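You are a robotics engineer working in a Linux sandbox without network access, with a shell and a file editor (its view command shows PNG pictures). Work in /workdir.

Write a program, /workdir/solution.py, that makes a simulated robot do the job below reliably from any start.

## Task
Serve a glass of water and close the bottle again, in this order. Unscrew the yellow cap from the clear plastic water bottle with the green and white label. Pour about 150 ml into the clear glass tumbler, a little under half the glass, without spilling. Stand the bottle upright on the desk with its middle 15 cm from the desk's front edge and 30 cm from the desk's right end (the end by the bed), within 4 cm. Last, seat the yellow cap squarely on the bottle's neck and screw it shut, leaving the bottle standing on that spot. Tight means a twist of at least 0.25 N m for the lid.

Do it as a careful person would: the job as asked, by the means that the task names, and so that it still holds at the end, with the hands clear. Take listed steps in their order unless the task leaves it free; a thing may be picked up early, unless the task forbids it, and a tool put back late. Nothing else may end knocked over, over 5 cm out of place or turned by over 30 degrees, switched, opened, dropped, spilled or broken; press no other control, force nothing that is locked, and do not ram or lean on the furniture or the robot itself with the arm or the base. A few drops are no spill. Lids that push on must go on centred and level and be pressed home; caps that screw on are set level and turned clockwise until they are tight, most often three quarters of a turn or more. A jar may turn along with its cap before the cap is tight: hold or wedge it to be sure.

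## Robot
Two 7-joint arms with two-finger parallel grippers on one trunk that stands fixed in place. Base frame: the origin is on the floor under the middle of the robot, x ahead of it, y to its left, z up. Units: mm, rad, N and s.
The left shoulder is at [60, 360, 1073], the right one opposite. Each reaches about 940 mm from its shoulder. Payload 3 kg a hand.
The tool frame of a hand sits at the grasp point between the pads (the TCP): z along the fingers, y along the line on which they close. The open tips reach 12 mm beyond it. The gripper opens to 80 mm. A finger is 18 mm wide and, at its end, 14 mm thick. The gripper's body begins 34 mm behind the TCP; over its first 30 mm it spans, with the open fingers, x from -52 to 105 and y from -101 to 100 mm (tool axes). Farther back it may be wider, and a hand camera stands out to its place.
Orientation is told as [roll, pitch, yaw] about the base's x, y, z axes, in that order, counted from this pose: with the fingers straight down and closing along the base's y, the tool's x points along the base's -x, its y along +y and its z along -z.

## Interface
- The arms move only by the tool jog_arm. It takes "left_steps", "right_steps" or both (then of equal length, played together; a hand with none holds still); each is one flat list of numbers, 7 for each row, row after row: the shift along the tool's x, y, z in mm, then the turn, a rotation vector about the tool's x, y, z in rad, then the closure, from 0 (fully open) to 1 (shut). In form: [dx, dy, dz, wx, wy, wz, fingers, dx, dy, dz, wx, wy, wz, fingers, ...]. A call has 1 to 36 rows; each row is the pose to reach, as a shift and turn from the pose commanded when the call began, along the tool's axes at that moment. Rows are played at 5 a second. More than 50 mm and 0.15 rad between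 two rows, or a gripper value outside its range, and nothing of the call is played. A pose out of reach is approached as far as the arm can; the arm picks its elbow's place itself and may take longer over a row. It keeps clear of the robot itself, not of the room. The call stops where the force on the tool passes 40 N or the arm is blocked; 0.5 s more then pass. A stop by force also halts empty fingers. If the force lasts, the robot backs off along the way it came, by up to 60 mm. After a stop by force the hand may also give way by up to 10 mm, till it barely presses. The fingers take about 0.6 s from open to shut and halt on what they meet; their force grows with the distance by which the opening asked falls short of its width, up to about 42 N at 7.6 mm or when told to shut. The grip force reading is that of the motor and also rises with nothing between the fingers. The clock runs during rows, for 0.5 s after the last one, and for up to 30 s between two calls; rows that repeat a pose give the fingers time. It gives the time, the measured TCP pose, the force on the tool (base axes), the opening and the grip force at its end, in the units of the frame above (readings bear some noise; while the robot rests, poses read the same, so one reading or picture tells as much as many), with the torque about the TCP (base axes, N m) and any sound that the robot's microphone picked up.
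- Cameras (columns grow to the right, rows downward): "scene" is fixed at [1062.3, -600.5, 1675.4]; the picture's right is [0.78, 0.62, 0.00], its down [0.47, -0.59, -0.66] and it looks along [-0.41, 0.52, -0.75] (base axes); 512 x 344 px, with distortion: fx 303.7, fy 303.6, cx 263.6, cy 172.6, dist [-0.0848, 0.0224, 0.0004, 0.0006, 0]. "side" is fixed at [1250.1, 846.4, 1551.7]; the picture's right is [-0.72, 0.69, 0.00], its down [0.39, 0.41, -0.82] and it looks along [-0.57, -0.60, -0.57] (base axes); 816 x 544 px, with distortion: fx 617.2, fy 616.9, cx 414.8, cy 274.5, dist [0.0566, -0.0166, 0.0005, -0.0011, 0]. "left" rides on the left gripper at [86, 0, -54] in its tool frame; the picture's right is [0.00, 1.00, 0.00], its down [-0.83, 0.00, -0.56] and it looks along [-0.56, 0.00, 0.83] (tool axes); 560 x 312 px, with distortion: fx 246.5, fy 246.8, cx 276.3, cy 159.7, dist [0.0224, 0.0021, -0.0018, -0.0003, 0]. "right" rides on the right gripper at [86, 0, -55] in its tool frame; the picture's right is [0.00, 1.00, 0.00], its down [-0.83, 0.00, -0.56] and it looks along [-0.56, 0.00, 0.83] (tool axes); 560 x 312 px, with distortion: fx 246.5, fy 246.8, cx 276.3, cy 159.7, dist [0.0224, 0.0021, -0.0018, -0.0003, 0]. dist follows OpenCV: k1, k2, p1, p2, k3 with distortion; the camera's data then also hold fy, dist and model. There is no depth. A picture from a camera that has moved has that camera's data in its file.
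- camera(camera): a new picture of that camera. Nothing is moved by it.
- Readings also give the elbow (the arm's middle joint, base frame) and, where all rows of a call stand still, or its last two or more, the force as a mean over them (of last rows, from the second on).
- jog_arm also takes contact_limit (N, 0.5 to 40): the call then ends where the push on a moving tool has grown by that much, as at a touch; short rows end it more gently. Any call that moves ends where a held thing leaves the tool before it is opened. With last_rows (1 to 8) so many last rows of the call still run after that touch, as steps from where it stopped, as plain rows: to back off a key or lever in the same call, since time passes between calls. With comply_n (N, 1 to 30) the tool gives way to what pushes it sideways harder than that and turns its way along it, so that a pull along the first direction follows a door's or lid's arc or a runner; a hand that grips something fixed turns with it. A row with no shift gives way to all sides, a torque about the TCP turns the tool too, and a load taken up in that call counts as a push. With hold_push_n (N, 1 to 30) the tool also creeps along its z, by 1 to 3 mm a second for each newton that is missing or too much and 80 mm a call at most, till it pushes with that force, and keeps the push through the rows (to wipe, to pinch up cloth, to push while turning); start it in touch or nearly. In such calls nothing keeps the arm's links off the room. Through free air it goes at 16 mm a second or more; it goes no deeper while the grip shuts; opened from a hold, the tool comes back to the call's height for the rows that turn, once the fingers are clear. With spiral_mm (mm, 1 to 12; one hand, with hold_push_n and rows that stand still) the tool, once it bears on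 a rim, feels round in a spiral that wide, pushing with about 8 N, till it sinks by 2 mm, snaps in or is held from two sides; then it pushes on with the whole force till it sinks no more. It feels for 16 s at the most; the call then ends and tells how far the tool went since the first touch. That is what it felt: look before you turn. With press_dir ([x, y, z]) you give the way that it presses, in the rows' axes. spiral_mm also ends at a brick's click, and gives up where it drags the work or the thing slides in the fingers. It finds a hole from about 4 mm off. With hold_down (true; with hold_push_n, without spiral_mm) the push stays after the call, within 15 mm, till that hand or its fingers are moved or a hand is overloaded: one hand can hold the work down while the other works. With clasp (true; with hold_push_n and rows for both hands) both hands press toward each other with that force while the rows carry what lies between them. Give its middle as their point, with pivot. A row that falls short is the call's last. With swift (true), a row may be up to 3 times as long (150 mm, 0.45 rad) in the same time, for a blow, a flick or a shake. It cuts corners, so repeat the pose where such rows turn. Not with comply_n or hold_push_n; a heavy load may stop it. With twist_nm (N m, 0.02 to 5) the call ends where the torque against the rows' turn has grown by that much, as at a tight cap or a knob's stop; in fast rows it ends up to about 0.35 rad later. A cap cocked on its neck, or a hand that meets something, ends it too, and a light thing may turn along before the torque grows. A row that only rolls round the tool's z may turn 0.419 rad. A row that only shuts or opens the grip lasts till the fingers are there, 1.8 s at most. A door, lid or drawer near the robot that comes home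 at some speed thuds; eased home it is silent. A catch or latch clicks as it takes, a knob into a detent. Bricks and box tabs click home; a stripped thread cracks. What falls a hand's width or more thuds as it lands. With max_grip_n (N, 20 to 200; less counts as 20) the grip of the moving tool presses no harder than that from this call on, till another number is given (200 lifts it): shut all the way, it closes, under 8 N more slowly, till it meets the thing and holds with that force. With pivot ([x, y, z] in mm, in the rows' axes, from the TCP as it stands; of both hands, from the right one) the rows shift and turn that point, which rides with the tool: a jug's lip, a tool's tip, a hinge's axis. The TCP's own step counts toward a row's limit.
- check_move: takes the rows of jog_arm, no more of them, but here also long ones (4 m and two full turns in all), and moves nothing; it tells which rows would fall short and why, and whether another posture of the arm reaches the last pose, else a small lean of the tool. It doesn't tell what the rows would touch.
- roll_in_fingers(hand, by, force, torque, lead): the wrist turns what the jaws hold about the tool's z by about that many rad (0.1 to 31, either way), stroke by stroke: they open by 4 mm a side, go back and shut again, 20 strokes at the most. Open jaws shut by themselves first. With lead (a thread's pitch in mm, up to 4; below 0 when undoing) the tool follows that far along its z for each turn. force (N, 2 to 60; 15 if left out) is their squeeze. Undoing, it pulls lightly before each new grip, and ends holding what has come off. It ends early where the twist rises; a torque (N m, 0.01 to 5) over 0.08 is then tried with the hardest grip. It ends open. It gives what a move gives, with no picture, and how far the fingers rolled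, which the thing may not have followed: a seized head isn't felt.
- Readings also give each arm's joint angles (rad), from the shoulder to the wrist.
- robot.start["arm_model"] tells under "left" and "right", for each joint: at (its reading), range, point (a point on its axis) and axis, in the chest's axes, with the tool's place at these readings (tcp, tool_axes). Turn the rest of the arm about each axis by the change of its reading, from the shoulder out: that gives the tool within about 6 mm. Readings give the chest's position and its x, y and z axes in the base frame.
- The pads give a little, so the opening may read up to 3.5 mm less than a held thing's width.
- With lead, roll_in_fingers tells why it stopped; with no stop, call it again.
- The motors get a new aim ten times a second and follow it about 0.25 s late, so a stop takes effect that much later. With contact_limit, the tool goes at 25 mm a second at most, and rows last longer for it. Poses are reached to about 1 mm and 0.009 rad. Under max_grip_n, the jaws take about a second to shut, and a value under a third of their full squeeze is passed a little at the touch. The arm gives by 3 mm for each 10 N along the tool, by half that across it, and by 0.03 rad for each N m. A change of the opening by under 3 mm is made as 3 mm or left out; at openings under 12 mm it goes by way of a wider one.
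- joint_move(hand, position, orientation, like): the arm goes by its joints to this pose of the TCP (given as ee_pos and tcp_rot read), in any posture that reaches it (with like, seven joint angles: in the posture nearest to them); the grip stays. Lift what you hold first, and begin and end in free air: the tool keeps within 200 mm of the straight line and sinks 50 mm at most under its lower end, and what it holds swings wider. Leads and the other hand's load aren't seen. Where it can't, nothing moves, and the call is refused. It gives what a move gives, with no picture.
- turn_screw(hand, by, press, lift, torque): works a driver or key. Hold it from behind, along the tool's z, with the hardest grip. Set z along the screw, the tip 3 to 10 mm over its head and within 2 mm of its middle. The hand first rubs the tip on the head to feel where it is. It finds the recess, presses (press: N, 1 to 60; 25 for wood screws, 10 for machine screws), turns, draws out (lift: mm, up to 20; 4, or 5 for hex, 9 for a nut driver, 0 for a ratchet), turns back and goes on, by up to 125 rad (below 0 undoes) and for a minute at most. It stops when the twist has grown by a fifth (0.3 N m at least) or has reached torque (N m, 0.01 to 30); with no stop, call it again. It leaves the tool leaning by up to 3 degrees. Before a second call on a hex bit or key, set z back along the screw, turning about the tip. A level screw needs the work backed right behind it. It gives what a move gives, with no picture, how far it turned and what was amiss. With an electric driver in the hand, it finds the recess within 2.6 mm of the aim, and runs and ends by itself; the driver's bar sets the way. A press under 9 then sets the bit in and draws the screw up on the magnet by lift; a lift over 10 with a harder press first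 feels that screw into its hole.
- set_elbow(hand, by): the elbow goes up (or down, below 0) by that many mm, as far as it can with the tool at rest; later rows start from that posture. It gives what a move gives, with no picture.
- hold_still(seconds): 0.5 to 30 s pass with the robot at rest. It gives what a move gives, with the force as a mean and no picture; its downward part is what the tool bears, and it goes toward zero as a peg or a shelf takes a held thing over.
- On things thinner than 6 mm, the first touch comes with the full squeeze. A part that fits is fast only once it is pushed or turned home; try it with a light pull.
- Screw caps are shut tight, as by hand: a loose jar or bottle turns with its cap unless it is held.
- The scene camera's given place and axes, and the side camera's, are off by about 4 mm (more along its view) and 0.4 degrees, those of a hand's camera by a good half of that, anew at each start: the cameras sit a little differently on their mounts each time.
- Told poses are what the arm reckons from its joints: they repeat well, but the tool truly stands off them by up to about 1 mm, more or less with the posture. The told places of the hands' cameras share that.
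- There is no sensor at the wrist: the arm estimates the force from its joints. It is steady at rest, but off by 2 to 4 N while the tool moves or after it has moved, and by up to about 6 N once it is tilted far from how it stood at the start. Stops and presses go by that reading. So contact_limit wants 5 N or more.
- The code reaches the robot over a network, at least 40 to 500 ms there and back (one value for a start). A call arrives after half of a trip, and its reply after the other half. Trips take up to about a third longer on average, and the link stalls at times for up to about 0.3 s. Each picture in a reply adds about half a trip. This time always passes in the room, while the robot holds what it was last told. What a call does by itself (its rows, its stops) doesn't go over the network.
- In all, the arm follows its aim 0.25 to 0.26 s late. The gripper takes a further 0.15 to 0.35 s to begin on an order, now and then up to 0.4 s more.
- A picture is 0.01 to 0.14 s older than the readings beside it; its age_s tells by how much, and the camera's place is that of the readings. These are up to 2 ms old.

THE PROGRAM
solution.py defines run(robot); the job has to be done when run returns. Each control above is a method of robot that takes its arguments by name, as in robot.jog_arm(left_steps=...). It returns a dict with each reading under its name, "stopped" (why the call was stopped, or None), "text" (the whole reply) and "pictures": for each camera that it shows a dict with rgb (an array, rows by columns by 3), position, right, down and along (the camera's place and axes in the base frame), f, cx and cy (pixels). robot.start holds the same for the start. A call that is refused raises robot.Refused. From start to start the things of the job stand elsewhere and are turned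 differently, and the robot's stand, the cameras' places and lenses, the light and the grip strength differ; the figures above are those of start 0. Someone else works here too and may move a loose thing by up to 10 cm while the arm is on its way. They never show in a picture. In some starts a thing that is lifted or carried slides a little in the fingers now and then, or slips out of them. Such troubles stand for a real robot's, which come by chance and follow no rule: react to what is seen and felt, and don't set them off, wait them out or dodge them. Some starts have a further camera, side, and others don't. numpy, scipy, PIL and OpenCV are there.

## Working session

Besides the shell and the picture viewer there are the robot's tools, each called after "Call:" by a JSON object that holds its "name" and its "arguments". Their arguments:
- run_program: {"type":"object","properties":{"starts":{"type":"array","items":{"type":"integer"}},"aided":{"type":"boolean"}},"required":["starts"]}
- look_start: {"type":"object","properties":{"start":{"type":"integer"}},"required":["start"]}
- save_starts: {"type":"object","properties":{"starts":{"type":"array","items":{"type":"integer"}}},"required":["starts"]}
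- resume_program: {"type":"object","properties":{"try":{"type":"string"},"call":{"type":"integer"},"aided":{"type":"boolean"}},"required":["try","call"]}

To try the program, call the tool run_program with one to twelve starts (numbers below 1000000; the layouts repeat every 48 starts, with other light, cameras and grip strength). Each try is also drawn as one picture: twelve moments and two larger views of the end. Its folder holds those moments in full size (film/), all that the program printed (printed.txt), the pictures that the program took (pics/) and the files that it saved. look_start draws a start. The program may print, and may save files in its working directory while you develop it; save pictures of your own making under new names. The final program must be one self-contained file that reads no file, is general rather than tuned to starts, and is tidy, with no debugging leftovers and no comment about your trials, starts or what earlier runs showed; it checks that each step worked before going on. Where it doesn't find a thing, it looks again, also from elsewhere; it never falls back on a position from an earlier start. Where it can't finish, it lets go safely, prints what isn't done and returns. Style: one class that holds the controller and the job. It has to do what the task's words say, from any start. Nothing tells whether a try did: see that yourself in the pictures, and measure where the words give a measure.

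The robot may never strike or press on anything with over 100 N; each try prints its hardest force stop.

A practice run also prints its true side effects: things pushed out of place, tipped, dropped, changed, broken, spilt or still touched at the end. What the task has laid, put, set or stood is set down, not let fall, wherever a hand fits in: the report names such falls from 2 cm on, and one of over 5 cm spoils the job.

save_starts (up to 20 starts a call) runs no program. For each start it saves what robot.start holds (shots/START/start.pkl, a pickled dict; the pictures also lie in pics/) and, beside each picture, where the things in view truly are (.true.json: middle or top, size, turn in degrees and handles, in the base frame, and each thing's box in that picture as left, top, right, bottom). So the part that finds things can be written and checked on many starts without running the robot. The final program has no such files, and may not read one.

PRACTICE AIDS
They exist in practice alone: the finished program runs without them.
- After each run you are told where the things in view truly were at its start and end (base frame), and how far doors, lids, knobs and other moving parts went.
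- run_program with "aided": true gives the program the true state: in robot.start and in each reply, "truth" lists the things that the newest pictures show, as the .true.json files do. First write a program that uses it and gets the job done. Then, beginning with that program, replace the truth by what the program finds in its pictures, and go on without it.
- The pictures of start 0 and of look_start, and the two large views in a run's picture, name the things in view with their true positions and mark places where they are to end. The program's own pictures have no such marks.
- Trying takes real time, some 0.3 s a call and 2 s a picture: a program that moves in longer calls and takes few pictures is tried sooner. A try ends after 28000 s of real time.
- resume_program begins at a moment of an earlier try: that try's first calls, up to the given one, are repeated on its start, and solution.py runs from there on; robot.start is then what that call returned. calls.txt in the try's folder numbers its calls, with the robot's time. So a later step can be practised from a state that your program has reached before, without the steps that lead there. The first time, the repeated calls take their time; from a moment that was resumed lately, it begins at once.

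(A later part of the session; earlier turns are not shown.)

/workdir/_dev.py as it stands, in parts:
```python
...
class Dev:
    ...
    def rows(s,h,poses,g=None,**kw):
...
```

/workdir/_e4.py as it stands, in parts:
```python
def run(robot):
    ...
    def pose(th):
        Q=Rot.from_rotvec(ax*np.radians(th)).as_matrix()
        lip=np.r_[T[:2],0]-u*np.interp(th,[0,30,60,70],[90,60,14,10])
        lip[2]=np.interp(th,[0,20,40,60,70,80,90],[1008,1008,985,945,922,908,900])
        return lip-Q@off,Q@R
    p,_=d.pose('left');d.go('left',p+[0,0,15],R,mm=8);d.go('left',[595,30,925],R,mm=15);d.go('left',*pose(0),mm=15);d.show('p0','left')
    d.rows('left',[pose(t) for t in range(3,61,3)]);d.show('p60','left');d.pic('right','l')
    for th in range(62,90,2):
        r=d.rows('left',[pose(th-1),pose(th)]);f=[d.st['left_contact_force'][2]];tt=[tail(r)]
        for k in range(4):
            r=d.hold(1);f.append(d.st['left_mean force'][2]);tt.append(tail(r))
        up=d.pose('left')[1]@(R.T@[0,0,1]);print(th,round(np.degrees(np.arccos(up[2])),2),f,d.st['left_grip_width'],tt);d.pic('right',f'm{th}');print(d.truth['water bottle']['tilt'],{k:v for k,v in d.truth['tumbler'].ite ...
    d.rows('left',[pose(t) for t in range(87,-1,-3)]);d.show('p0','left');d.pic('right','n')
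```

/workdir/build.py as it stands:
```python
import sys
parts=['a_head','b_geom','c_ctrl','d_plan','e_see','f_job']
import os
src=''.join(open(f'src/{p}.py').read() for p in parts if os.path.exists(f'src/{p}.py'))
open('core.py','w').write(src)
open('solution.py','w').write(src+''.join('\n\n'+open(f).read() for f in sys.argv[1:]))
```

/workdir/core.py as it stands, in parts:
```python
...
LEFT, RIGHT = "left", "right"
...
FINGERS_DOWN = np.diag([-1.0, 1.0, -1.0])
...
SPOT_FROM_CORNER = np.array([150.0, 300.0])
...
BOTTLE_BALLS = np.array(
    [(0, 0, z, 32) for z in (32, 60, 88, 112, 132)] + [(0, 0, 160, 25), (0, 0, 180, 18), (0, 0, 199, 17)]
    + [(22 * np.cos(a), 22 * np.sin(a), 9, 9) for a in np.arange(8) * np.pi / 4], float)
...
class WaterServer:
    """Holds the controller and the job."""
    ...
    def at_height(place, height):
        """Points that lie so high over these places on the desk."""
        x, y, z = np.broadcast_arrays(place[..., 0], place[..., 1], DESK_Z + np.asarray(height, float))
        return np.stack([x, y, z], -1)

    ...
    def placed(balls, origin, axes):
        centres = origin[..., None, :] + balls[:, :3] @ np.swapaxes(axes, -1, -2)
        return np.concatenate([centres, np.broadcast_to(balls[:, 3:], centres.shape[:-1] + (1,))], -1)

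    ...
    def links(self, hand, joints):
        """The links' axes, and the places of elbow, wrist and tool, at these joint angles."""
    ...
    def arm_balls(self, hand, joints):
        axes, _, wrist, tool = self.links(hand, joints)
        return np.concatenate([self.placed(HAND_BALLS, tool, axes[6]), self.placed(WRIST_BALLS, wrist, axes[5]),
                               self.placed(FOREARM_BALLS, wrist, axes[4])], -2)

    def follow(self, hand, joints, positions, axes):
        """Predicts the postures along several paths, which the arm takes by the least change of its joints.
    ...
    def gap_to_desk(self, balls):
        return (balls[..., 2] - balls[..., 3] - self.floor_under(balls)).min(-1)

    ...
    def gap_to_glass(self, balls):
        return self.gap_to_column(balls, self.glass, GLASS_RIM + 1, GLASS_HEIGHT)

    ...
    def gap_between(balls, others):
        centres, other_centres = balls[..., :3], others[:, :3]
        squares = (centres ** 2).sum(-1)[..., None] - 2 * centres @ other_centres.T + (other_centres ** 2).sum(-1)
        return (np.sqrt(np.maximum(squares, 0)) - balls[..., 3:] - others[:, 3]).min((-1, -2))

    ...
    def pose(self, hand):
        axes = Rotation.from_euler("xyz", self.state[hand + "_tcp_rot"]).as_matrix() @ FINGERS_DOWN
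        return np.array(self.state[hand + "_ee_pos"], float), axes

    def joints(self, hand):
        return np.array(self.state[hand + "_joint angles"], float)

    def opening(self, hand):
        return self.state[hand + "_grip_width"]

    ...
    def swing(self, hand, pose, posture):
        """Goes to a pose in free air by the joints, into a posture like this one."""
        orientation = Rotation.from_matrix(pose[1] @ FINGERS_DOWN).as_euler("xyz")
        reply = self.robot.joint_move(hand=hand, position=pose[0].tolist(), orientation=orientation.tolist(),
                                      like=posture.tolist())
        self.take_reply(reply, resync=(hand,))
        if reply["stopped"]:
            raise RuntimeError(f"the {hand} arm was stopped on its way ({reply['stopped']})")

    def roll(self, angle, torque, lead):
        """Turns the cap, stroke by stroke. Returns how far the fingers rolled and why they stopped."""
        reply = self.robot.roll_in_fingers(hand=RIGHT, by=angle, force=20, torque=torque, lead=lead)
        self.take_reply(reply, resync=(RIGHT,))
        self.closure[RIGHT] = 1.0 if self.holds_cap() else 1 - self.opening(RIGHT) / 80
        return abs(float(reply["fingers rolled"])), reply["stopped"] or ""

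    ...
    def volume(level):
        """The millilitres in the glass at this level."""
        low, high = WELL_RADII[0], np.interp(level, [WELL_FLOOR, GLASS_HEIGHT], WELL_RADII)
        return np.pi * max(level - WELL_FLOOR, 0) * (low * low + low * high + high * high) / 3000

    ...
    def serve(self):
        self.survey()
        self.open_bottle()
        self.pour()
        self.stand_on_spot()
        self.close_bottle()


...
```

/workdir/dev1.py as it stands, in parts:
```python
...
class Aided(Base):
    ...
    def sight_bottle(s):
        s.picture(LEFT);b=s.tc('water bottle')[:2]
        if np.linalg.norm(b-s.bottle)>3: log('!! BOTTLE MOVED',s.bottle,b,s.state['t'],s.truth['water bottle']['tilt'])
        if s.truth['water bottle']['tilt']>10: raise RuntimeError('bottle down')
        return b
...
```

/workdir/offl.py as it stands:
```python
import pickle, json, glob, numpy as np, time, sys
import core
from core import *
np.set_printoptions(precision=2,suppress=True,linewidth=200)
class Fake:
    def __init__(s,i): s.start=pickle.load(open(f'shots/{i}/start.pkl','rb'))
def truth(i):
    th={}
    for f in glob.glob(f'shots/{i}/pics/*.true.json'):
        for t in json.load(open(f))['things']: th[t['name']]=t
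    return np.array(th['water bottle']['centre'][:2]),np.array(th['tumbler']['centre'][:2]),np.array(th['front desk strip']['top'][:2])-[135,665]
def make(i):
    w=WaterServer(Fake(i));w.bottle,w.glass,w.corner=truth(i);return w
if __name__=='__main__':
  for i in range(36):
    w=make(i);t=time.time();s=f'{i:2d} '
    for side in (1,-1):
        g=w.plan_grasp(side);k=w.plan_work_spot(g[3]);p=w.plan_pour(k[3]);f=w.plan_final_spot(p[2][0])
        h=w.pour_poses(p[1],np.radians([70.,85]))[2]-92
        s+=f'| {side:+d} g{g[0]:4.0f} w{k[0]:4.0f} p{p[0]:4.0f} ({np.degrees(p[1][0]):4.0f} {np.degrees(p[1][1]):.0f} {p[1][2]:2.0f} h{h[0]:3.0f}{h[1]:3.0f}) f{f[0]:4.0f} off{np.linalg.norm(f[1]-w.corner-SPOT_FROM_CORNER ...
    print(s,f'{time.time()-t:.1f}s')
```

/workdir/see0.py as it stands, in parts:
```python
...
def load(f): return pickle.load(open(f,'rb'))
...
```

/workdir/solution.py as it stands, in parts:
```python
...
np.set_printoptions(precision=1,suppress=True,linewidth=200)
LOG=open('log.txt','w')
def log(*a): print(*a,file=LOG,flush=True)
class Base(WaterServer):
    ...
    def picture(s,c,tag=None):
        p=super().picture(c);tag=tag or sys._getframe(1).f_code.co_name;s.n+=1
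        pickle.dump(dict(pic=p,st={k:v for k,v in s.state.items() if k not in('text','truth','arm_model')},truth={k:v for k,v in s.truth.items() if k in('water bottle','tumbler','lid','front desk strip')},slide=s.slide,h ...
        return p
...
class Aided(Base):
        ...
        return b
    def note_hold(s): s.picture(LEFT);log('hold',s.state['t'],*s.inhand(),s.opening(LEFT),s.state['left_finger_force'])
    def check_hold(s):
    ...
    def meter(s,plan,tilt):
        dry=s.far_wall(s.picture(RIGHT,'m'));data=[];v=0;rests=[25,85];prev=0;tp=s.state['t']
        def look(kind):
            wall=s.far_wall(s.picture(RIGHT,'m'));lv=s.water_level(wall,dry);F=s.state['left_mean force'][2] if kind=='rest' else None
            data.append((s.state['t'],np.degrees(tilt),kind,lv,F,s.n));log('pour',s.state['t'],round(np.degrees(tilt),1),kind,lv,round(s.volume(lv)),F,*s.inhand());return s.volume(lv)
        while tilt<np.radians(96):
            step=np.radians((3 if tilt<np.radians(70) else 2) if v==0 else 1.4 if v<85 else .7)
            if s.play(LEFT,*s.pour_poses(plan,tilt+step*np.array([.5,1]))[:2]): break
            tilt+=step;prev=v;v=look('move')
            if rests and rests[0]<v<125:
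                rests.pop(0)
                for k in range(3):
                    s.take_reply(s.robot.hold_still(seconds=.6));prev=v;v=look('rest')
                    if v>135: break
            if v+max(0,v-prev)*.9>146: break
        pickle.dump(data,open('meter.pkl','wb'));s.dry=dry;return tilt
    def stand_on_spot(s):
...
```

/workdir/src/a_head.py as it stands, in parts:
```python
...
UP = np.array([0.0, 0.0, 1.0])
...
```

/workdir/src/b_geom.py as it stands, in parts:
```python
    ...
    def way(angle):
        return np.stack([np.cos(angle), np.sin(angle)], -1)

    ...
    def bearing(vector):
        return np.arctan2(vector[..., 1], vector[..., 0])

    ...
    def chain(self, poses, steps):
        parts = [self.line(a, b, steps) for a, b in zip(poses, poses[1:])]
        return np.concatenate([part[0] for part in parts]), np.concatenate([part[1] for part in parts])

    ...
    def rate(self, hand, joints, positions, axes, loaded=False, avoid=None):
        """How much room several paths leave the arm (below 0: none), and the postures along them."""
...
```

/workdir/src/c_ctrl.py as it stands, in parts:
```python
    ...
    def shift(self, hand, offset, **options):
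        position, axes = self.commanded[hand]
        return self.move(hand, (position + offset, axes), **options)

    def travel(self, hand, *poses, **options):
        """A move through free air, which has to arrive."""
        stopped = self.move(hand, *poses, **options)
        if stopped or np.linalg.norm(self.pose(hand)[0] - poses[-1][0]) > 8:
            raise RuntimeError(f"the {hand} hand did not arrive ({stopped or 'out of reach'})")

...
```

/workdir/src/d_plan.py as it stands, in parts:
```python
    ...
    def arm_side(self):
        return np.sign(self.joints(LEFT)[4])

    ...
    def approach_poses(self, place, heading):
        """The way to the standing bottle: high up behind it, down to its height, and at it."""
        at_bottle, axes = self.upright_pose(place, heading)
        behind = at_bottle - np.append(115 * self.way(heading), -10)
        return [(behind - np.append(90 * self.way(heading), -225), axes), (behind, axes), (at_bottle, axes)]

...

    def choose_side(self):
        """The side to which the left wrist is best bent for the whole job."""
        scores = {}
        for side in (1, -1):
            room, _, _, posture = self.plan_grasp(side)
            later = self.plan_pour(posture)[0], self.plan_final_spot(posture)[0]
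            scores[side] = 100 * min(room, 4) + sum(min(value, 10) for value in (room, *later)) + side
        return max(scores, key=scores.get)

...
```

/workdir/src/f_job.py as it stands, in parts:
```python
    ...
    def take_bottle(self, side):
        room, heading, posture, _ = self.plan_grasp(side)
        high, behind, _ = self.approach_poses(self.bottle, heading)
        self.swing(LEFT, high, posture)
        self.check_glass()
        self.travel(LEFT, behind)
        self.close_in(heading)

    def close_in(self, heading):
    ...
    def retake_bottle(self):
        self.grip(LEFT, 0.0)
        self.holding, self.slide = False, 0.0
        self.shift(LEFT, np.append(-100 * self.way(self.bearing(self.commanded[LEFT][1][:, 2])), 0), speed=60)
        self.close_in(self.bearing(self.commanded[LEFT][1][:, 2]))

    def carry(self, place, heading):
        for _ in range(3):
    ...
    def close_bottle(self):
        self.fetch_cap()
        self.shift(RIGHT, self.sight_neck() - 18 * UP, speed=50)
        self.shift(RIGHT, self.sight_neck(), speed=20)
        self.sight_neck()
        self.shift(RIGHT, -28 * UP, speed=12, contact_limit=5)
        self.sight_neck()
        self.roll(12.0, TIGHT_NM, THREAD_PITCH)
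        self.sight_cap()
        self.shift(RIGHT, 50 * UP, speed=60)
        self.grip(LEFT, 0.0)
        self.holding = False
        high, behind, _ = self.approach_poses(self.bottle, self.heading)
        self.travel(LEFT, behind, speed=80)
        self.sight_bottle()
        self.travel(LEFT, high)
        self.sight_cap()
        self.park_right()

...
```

```bash
cd /workdir && cat > mock.py <<'E'
"""kinematic stand-in for the robot: checks flow, reach and clearances; no physics, no real pictures"""
import pickle, numpy as np, sys, time, traceback, importlib
from scipy.spatial.transform import Rotation
import core
from core import *
from offl import truth
class Refused(Exception): pass
class Mock:
    Refused=Refused
    def __init__(m,i,events=None):
        m.start=pickle.load(open(f'shots/{i}/start.pkl','rb'));m.w=w=WaterServer(m)
        m.bottle,w.glass,w.corner=truth(i);m.bottle=m.bottle.astype(float)
        m.q={h:w.joints(h) for h in(LEFT,RIGHT)};m.cmd={h:w.pose(h) for h in m.q};m.open={h:80. for h in m.q}
        m.off={h:w.pose(h)[0]-w.links(h,m.q[h])[3] for h in m.q}
        m.t=0;m.calls=0;m.foot=w.at_height(m.bottle,0);m.axes=np.eye(3);m.bheld=None;m.cheld=None;m.capon=True;m.cap=None;m.capaxes=np.eye(3)
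        m.worst={};m.vol=0;m.onset=np.radians(77);m.events=events or {};m.notes=[]
        m.start.update(m.reply(None))
    def pose(m,h):
        f,_,_,t=m.w.links(h,m.q[h]);return t+m.off[h],f[6]
    def cappos(m): return m.foot+m.axes[:,2]*210 if m.capon else m.cap
    def truth(m):
        tl=lambda A:round(np.degrees(np.arccos(np.clip(A[2,2],-1,1))))
        return [dict(name='water bottle',centre=list(m.foot+m.axes[:,2]*106.5),tilt=tl(m.axes)),dict(name='tumbler',centre=[*m.w.glass,826.],tilt=0),dict(name='lid',centre=list(m.cappos()),tilt=tl(m.axes if m.capon else m.capaxes)),dict(name='front desk strip',top=[*(m.w.corner+[135,665]),780])]
    def reply(m,stop,**k):
        m.calls+=1;r=dict(stopped=stop,text=stop or '',t=round(m.t,1),truth=m.truth(),**k)
        for h in m.q:
            p,A=m.pose(h);r[h+'_ee_pos']=np.round(p,1).tolist();r[h+'_tcp_rot']=Rotation.from_matrix(A@FINGERS_DOWN).as_euler('xyz').tolist();r[h+'_joint angles']=m.q[h].tolist();r[h+'_grip_width']=m.open[h];r[h+'_finger_force']=0;r[h+'_contact_force']=[0,0,0];r[h+'_mean force']=[0,0,m.vol/102]
        return r
    def note(m,k,v):
        if v<m.worst.get(k,(1e9,))[0]:
            f=sys._getframe();names=[]
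            while f: names.append(f.f_code.co_name);f=f.f_back
            m.worst[k]=(round(float(v)),'<'.join([n for n in names if n not in('note','step','jog_arm','play','move','travel','glide','shift','serve','run','<module>','go','joint_move','swing')][:2]))
    def step(m,h):
        w=m.w;p,A=m.pose(h)
        if h==LEFT and m.bheld: m.foot=p+A@m.bheld[0];m.axes=A@m.bheld[1]
        if h==RIGHT and m.cheld: m.cap=p+A@m.cheld[0];m.capaxes=A@m.cheld[1];m.note('capedge',(m.cap[:2]-w.corner).min());m.note('capglass',np.linalg.norm(m.cap[:2]-w.glass))
        B=w.arm_balls(h,m.q[h]);B[:,:3]+=m.off[h];o=RIGHT if h==LEFT else LEFT;O=w.arm_balls(o,m.q[o]);O[:,:3]+=m.off[o];bb=w.placed(BOTTLE_BALLS,m.foot,m.axes)
        m.note(h[0]+'desk',w.gap_to_desk(B));m.note(h[0]+'glass',w.gap_to_glass(B));m.note('arms',w.gap_between(B,O));m.note('bglass',w.gap_to_glass(bb))
        m.note(h[0]+'bottle',w.gap_between(np.delete(B,[28,29,30,31],0),bb))
    def flow(m,dt):
        m.t+=dt;tilt=np.arccos(np.clip(m.axes[2,2],-1,1));eq=np.degrees(tilt-m.onset)*19
        if eq>m.vol and not m.capon: m.vol+=(eq-m.vol)*(1-np.exp(-dt/3.5))
    def fingers(m,h,c):
        p,A=m.pose(h);want=80*(1-c)
        if h==LEFT:
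            near=np.linalg.norm(np.cross(p-m.foot,m.axes[:,2]))<14
            if want<60 and (m.bheld or near): m.bheld=m.bheld or (A.T@(m.foot-p),A.T@m.axes);m.open[h]=58.;return
            if m.bheld: m.bheld=None;m.note('drop',780-m.foot[2]);m.foot[2]=780;m.axes=np.eye(3)
        if not(h==LEFT and not m.capon and False):
            near=np.linalg.norm(p-m.cappos())<14 and h==RIGHT
            if want<32 and near:
                if not m.capon: m.cheld=m.cheld or (A.T@(m.cap-p),A.T@m.capaxes)
                m.open[h]=30.7;return
            if h==RIGHT and m.cheld: m.cheld=None;m.note('capdrop',786.5-m.cap[2]);m.cap[2]=786.5;m.capaxes=np.eye(3)*np.sign(m.capaxes[2,2])
        m.open[h]=want
    def jog_arm(m,left_steps=None,right_steps=None,contact_limit=None,**k):
        h=LEFT if left_steps else RIGHT;rows=np.array(left_steps or right_steps).reshape(-1,7);assert len(rows)<=36
        p0,A0=m.cmd[h];P=p0+rows[:,:3]@A0.T;AA=A0@Rotation.from_rotvec(rows[:,3:6]).as_matrix();pp,pa=p0,A0;stop=None
        for p,A in zip(P,AA):
            if np.linalg.norm(p-pp)>50.01 or Rotation.from_matrix(A@pa.T).magnitude()>.1501: raise Refused('row too long')
            pp,pa=p,A
        for n,(p,A,c) in enumerate(zip(P,AA,rows[:,6])):
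            q,miss=m.w.follow(h,m.q[h],(p-m.off[h])[None,None],A[None,None]);m.q[h]=q[0,0];m.note(h[0]+'miss',-miss[0,0]);m.cmd[h]=(p,A);m.step(h);m.fingers(h,c);m.flow(.2)
            if contact_limit and (h==LEFT and m.bheld and m.foot[2]<779.5 or h==RIGHT and (p[2]<792.5 or m.cheld and np.linalg.norm(m.cap[:2]-m.foot[:2])<20 and m.cap[2]<993.5)): stop='the force on the tool changed by as much as was asked';break
            stop=m.event(h)
            if stop: break
        m.flow(.9);return m.reply(stop)
    def event(m,h):
        e=m.events
        if h==RIGHT and m.cheld and 'cap' in e:
            e['cap'][0]-=1
            if e['cap'][0]<0:
                _,d,flip=e.pop('cap');m.cheld=None;m.cap=np.append(m.cap[:2]+d,786.5);m.capaxes=np.diag([1.,flip,flip]);m.open[h]=5.;m.notes.append(f'cap fell at {m.cap[:2].round()}');return 'the held thing left the tool'
        if h==LEFT and m.bheld and 'bottle' in e and m.foot[2]>790 and m.axes[2,2]>.99:
            e['bottle']-=1
            if e['bottle']<0: e.pop('bottle');m.bheld=None;m.foot[2]=780;m.open[h]=5.;m.notes.append('bottle fell');return 'the held thing left the tool'
    def joint_move(m,hand,position,orientation,like=None):
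        A=Rotation.from_euler('xyz',orientation).as_matrix()@FINGERS_DOWN;p=np.array(position)
        q,miss=m.w.follow(hand,np.array(like),np.repeat((p-m.off[hand])[None,None],4,1),np.repeat(A[None,None],4,1));m.note('swingmiss',-miss[0,-1])
        q0=m.q[hand]
        for s in np.linspace(0,1,12): m.q[hand]=q0+s*(q[0,-1]-q0);m.step(hand)
        m.cmd[hand]=m.pose(hand);m.flow(5);return m.reply(None)
    def roll_in_fingers(m,hand,by,force=15,torque=None,lead=None):
        p,A=m.pose(hand);m.flow(25);m.note('capaim',-np.linalg.norm(p[:2]-m.foot[:2]))
        if by<0:
            m.cap=m.cappos();m.capon=False;m.cheld=(A.T@(m.cap-p),A.T);m.open[hand]=31.;goal=p+[0,0,8];dq=-1.9;why='it has come off its thread and is still held'
        else: m.cheld=None;m.capon=True;m.open[hand]=48.;goal=p-[0,0,3];dq=.6;why='the twist at the wrist rose to the torque asked for'
        m.q[hand][6]+=dq;m.q[hand]=m.w.follow(hand,m.q[hand],(goal-m.off[hand])[None,None],m.pose(hand)[1][None,None])[0][0,0];m.cmd[hand]=m.pose(hand);m.step(hand)
        return m.reply(why,**{'fingers rolled':by*.5})
    def hold_still(m,seconds): m.flow(seconds+.85);return m.reply(None)
    def camera(m,camera):
        m.flow(.35);m.calls+=1;p,A=m.pose(camera if camera in m.q else RIGHT)
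        pic=dict(rgb=np.zeros((8,8,3),np.uint8),position=p+A@[86,0,-55],right=A@[0,1,0],down=A@[-.83,0,-.56],along=A@[-.56,0,.83],f=246.5,cx=276.,cy=160.)
        return dict(pictures={camera:pic},text='',truth=m.truth())
if __name__=='__main__':
    import os,io
    os.makedirs('/tmp/mock',exist_ok=True)
    src=open('solution.py').read().replace("open('log.txt'","open('/tmp/mock/log.txt'").replace("pickle.dump(","(lambda *a:0)(").replace("open(f'{s.n:03d}_{tag}_{c}.pkl','wb')","0").replace("open('meter.pkl','wb')","0")
    S={};exec(compile(src,'solution.py','exec'),S)
    ev=eval(sys.argv[2]) if len(sys.argv)>2 else (lambda i:{})
    for i in eval(sys.argv[1]):
        m=Mock(i,ev(i));t=time.time()
        class T(S['Aided']):
            def water_level(s,*a): return np.interp(m.vol,[s.volume(h) for h in range(11,90)],range(11,90)) if m.vol>3 else 0.
        w=T(m)
        try: w.serve();res='ok'
        except Exception as e: res='FAIL '+repr(e)+' @'+'<'.join(f.name for f in traceback.extract_tb(e.__traceback__)[::-1][:4])
        lim=dict(ldesk=3,rdesk=-3,lglass=4,rglass=6,arms=2,bglass=6,lbottle=-6,rbottle=2,lmiss=-2,rmiss=-2,swingmiss=-2,capedge=45,capglass=70,drop=-4,capdrop=-5,capaim=-2)
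        print(i,res,f't={m.t:.0f} calls={m.calls} cpu={time.time()-t:.0f} vol={m.vol:.0f} off={np.linalg.norm(m.foot[:2]-m.w.corner-SPOT_FROM_CORNER):.0f}',{k:v for k,v in m.worst.items() if v[0]<lim[k]},*m.notes,flush=True)
E
OMP_NUM_THREADS=1 python3 mock.py "range(0,36,2)" > /tmp/m1.txt 2>&1 & OMP_NUM_THREADS=1 python3 mock.py "range(1,36,2)" > /tmp/m2.txt 2>&1; wait; sort -n /tmp/m1.txt /tmp/m2.txt | cut -c1-330
```

```text
0 ok t=220 calls=144 cpu=2 vol=139 off=0 {}
1 ok t=226 calls=144 cpu=2 vol=139 off=0 {}
2 ok t=218 calls=144 cpu=2 vol=139 off=0 {}
3 ok t=221 calls=144 cpu=2 vol=139 off=0 {}
4 ok t=220 calls=144 cpu=2 vol=139 off=17 {'lglass': (-17, 'close_bottle')}
5 ok t=220 calls=144 cpu=2 vol=139 off=0 {'lglass': (3, 'close_bottle')}
6 ok t=221 calls=144 cpu=2 vol=139 off=0 {'lglass': (-7, 'close_bottle')}
7 ok t=227 calls=144 cpu=2 vol=139 off=0 {}
8 ok t=221 calls=144 cpu=2 vol=139 off=32 {}
9 ok t=221 calls=144 cpu=2 vol=139 off=0 {}
10 ok t=221 calls=144 cpu=2 vol=139 off=9 {'lglass': (-14, 'close_bottle'), 'capglass': (51, 'put_cap_down<open_bottle')}
11 ok t=219 calls=144 cpu=2 vol=139 off=17 {'lglass': (-6, 'close_bottle')}
12 ok t=227 calls=144 cpu=2 vol=139 off=9 {'lglass': (-24, 'close_bottle')}
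13 ok t=220 calls=144 cpu=2 vol=139 off=0 {}
14 ok t=228 calls=144 cpu=2 vol=139 off=9 {'lglass': (-13, 'close_bottle')}
15 ok t=221 calls=144 cpu=2 vol=139 off=25 {}
16 ok t=227 calls=144 cpu=2 vol=139 off=0 {'lglass': (-20, 'close_bottle')}
17 ok t=222 calls=144 cpu=2 vol=139 off=17 {}
18 ok t=221 calls=144 cpu=2 vol=139 off=0 {}
19 ok t=207 calls=132 cpu=2 vol=139 off=0 {'capedge': (26, 'open_bottle')}
20 ok t=221 calls=144 cpu=2 vol=139 off=9 {}
21 ok t=219 calls=144 cpu=2 vol=139 off=25 {}
22 ok t=225 calls=144 cpu=2 vol=139 off=0 {}
23 ok t=223 calls=144 cpu=2 vol=139 off=0 {'lglass': (-11, 'close_bottle')}
24 ok t=217 calls=144 cpu=2 vol=139 off=17 {}
25 ok t=220 calls=144 cpu=2 vol=139 off=0 {}
26 ok t=221 calls=144 cpu=2 vol=139 off=0 {}
27 ok t=220 calls=144 cpu=2 vol=139 off=0 {}
28 ok t=221 calls=144 cpu=2 vol=139 off=17 {}
29 ok t=219 calls=144 cpu=2 vol=139 off=0 {}
30 ok t=227 calls=144 cpu=2 vol=139 off=0 {'lglass': (-18, 'close_bottle')}
31 ok t=230 calls=145 cpu=2 vol=139 off=0 {'lglass': (-44, 'close_bottle')}
32 ok t=221 calls=144 cpu=2 vol=139 off=0 {}
33 ok t=217 calls=144 cpu=2 vol=139 off=17 {}
34 ok t=225 calls=144 cpu=2 vol=139 off=25 {}
35 ok t=220 calls=144 cpu=2 vol=139 off=0 {}
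```

```bash
cd /workdir && python3 - <<'E'
s=open('src/d_plan.py').read()
s=s.replace('''    def choose_side(self):''','''    def plan_retreat(self):
        """The open left hand's way back and up, away from the standing bottle."""
        position, axes = self.commanded[LEFT]
        back = np.append(-self.way(self.bearing(axes[:, 2])), 0)
        ways = [[(position + first * back + rise * UP, axes), (position + second * back + 130 * UP, axes),
                 (position + last * back + 230 * UP, axes)]
                for first, rise in ((15, 0), (30, 10), (60, 10)) for second in (60, 100) for last in (110, 180)]
        paths = [self.chain([(position, axes), *way], 5) for way in ways]
        room = self.rate(LEFT, self.joints(LEFT), *map(np.array, zip(*paths)))[0]
        return ways[np.argmax(np.minimum(room, 14) + 0.05 * np.arange(len(ways)))]

    def choose_side(self):''')
open('src/d_plan.py','w').write(s)
s=open('src/f_job.py').read()
s=s.replace('''        high, behind, _ = self.approach_poses(self.bottle, self.heading)
        self.travel(LEFT, behind, speed=80)
        self.sight_bottle()
        self.travel(LEFT, high)
''','''        self.travel(LEFT, *self.plan_retreat(), speed=90)
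''')
s=s.replace('''        self.holding, self.slide = False, 0.0
        self.shift(LEFT, np.append(-100 * self.way(self.bearing(self.commanded[LEFT][1][:, 2])), 0), speed=60)
        self.close_in(self.bearing(self.commanded[LEFT][1][:, 2]))
''','''        self.holding, self.slide = False, 0.0
        self.bottle = self.sight_bottle()
        self.travel(LEFT, *self.plan_retreat(), speed=90)
        self.take_bottle(self.arm_side())
''')
open('src/f_job.py','w').write(s)
E
python3 build.py dev1.py
cat > mk.sh <<'E'
#!/bin/bash
cd /workdir
OMP_NUM_THREADS=1 python3 mock.py "range(0,36,2)" "${1:-lambda i:{\}}" > /tmp/m1.txt 2>&1 & OMP_NUM_THREADS=1 python3 mock.py "range(1,36,2)" "${1:-lambda i:{\}}" > /tmp/m2.txt 2>&1; wait
sort -n /tmp/m1.txt /tmp/m2.txt | grep -v ' ok .*{}' | cut -c1-330; echo "clean: $(cat /tmp/m1.txt /tmp/m2.txt | grep -c ' ok .*{}')"
E
chmod +x mk.sh; ./mk.sh; ./mk.sh "lambda i:dict(bottle=8+i*3%50,cap=[i*7%45,np.array([20,-30]),1])"
```

```text
10 ok t=221 calls=142 cpu=2 vol=139 off=9 {'capglass': (51, 'put_cap_down<open_bottle')}
19 ok t=207 calls=130 cpu=2 vol=139 off=0 {'capedge': (26, 'open_bottle')}
clean: 34
0 FAIL RuntimeError('the right hand finds no free way') @go_right<fetch_cap<close_bottle<serve t=188 calls=135 cpu=2 vol=139 off=0 {} bottle fell cap fell at [646.  94.]
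1 FAIL RuntimeError('the right hand finds no free way') @go_right<fetch_cap<close_bottle<serve t=190 calls=134 cpu=2 vol=139 off=0 {} bottle fell cap fell at [711.  11.]
2 FAIL RuntimeError('the right hand finds no free way') @go_right<fetch_cap<close_bottle<serve t=182 calls=133 cpu=2 vol=139 off=0 {} bottle fell cap fell at [ 746. -159.]
5 FAIL RuntimeError('the right hand finds no free way') @go_right<fetch_cap<close_bottle<serve t=205 calls=148 cpu=3 vol=139 off=9 {} bottle fell cap fell at [ 795. -227.]
7 FAIL RuntimeError('the right hand finds no free way') @go_right<fetch_cap<close_bottle<serve t=187 calls=132 cpu=2 vol=139 off=0 {} bottle fell cap fell at [645.  90.]
8 FAIL RuntimeError('the right hand finds no free way') @go_right<fetch_cap<close_bottle<serve t=185 calls=133 cpu=2 vol=139 off=32 {} cap fell at [ 780. -146.] bottle fell
10 ok t=219 calls=140 cpu=2 vol=139 off=8 {'capglass': (51, 'put_cap_down<open_bottle')} cap fell at [ 770. -440.] bottle fell
13 FAIL RuntimeError('the right hand finds no free way') @go_right<fetch_cap<close_bottle<serve t=184 calls=134 cpu=2 vol=139 off=0 {} cap fell at [715.  25.] bottle fell
14 FAIL RuntimeError('the right hand finds no free way') @go_right<fetch_cap<close_bottle<serve t=195 calls=135 cpu=2 vol=139 off=9 {} cap fell at [ 720. -245.] bottle fell
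19 FAIL Refused('row too long') @jog_arm<play<meter<pour t=91 calls=47 cpu=2 vol=0 off=194 {'capedge': (26, 'open_bottle')} bottle fell
20 FAIL RuntimeError('the right hand finds no free way') @go_right<fetch_cap<close_bottle<serve t=187 calls=134 cpu=2 vol=139 off=9 {} bottle fell cap fell at [694.  61.]
21 FAIL RuntimeError('the right hand finds no free way') @go_right<fetch_cap<close_bottle<serve t=184 calls=134 cpu=2 vol=139 off=25 {} cap fell at [ 799. -175.] bottle fell
22 FAIL RuntimeError('the right hand finds no free way') @go_right<fetch_cap<close_bottle<serve t=191 calls=134 cpu=2 vol=139 off=0 {} cap fell at [ 697. -197.] bottle fell
25 FAIL RuntimeError('the right hand finds no free way') @go_right<fetch_cap<close_bottle<serve t=179 calls=131 cpu=2 vol=139 off=1 {} bottle fell cap fell at [ 739. -221.]
26 FAIL RuntimeError('the right hand finds no free way') @go_right<fetch_cap<close_bottle<serve t=182 calls=132 cpu=2 vol=139 off=0 {} cap fell at [645. 109.] bottle fell
27 FAIL RuntimeError('the right hand finds no free way') @go_right<fetch_cap<close_bottle<serve t=184 calls=134 cpu=2 vol=139 off=0 {} cap fell at [721. -87.] bottle fell
28 FAIL RuntimeError('the right hand finds no free way') @go_right<fetch_cap<close_bottle<serve t=185 calls=133 cpu=2 vol=139 off=9 {} cap fell at [ 753. -184.] bottle fell
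31 ok t=255 calls=160 cpu=3 vol=139 off=0 {'arms': (-11, 'close_bottle'), 'capaim': (-36, 'roll_in_fingers<roll')} bottle fell cap fell at [ 790. -210.]
33 FAIL RuntimeError('the right hand finds no free way') @go_right<fetch_cap<close_bottle<serve t=157 calls=117 cpu=2 vol=139 off=17 {} cap fell at [748. -41.]
34 FAIL RuntimeError('the right hand finds no free way') @go_right<fetch_cap<close_bottle<serve t=186 calls=134 cpu=2 vol=139 off=25 {} bottle fell cap fell at [695. -92.]
clean: 16
```

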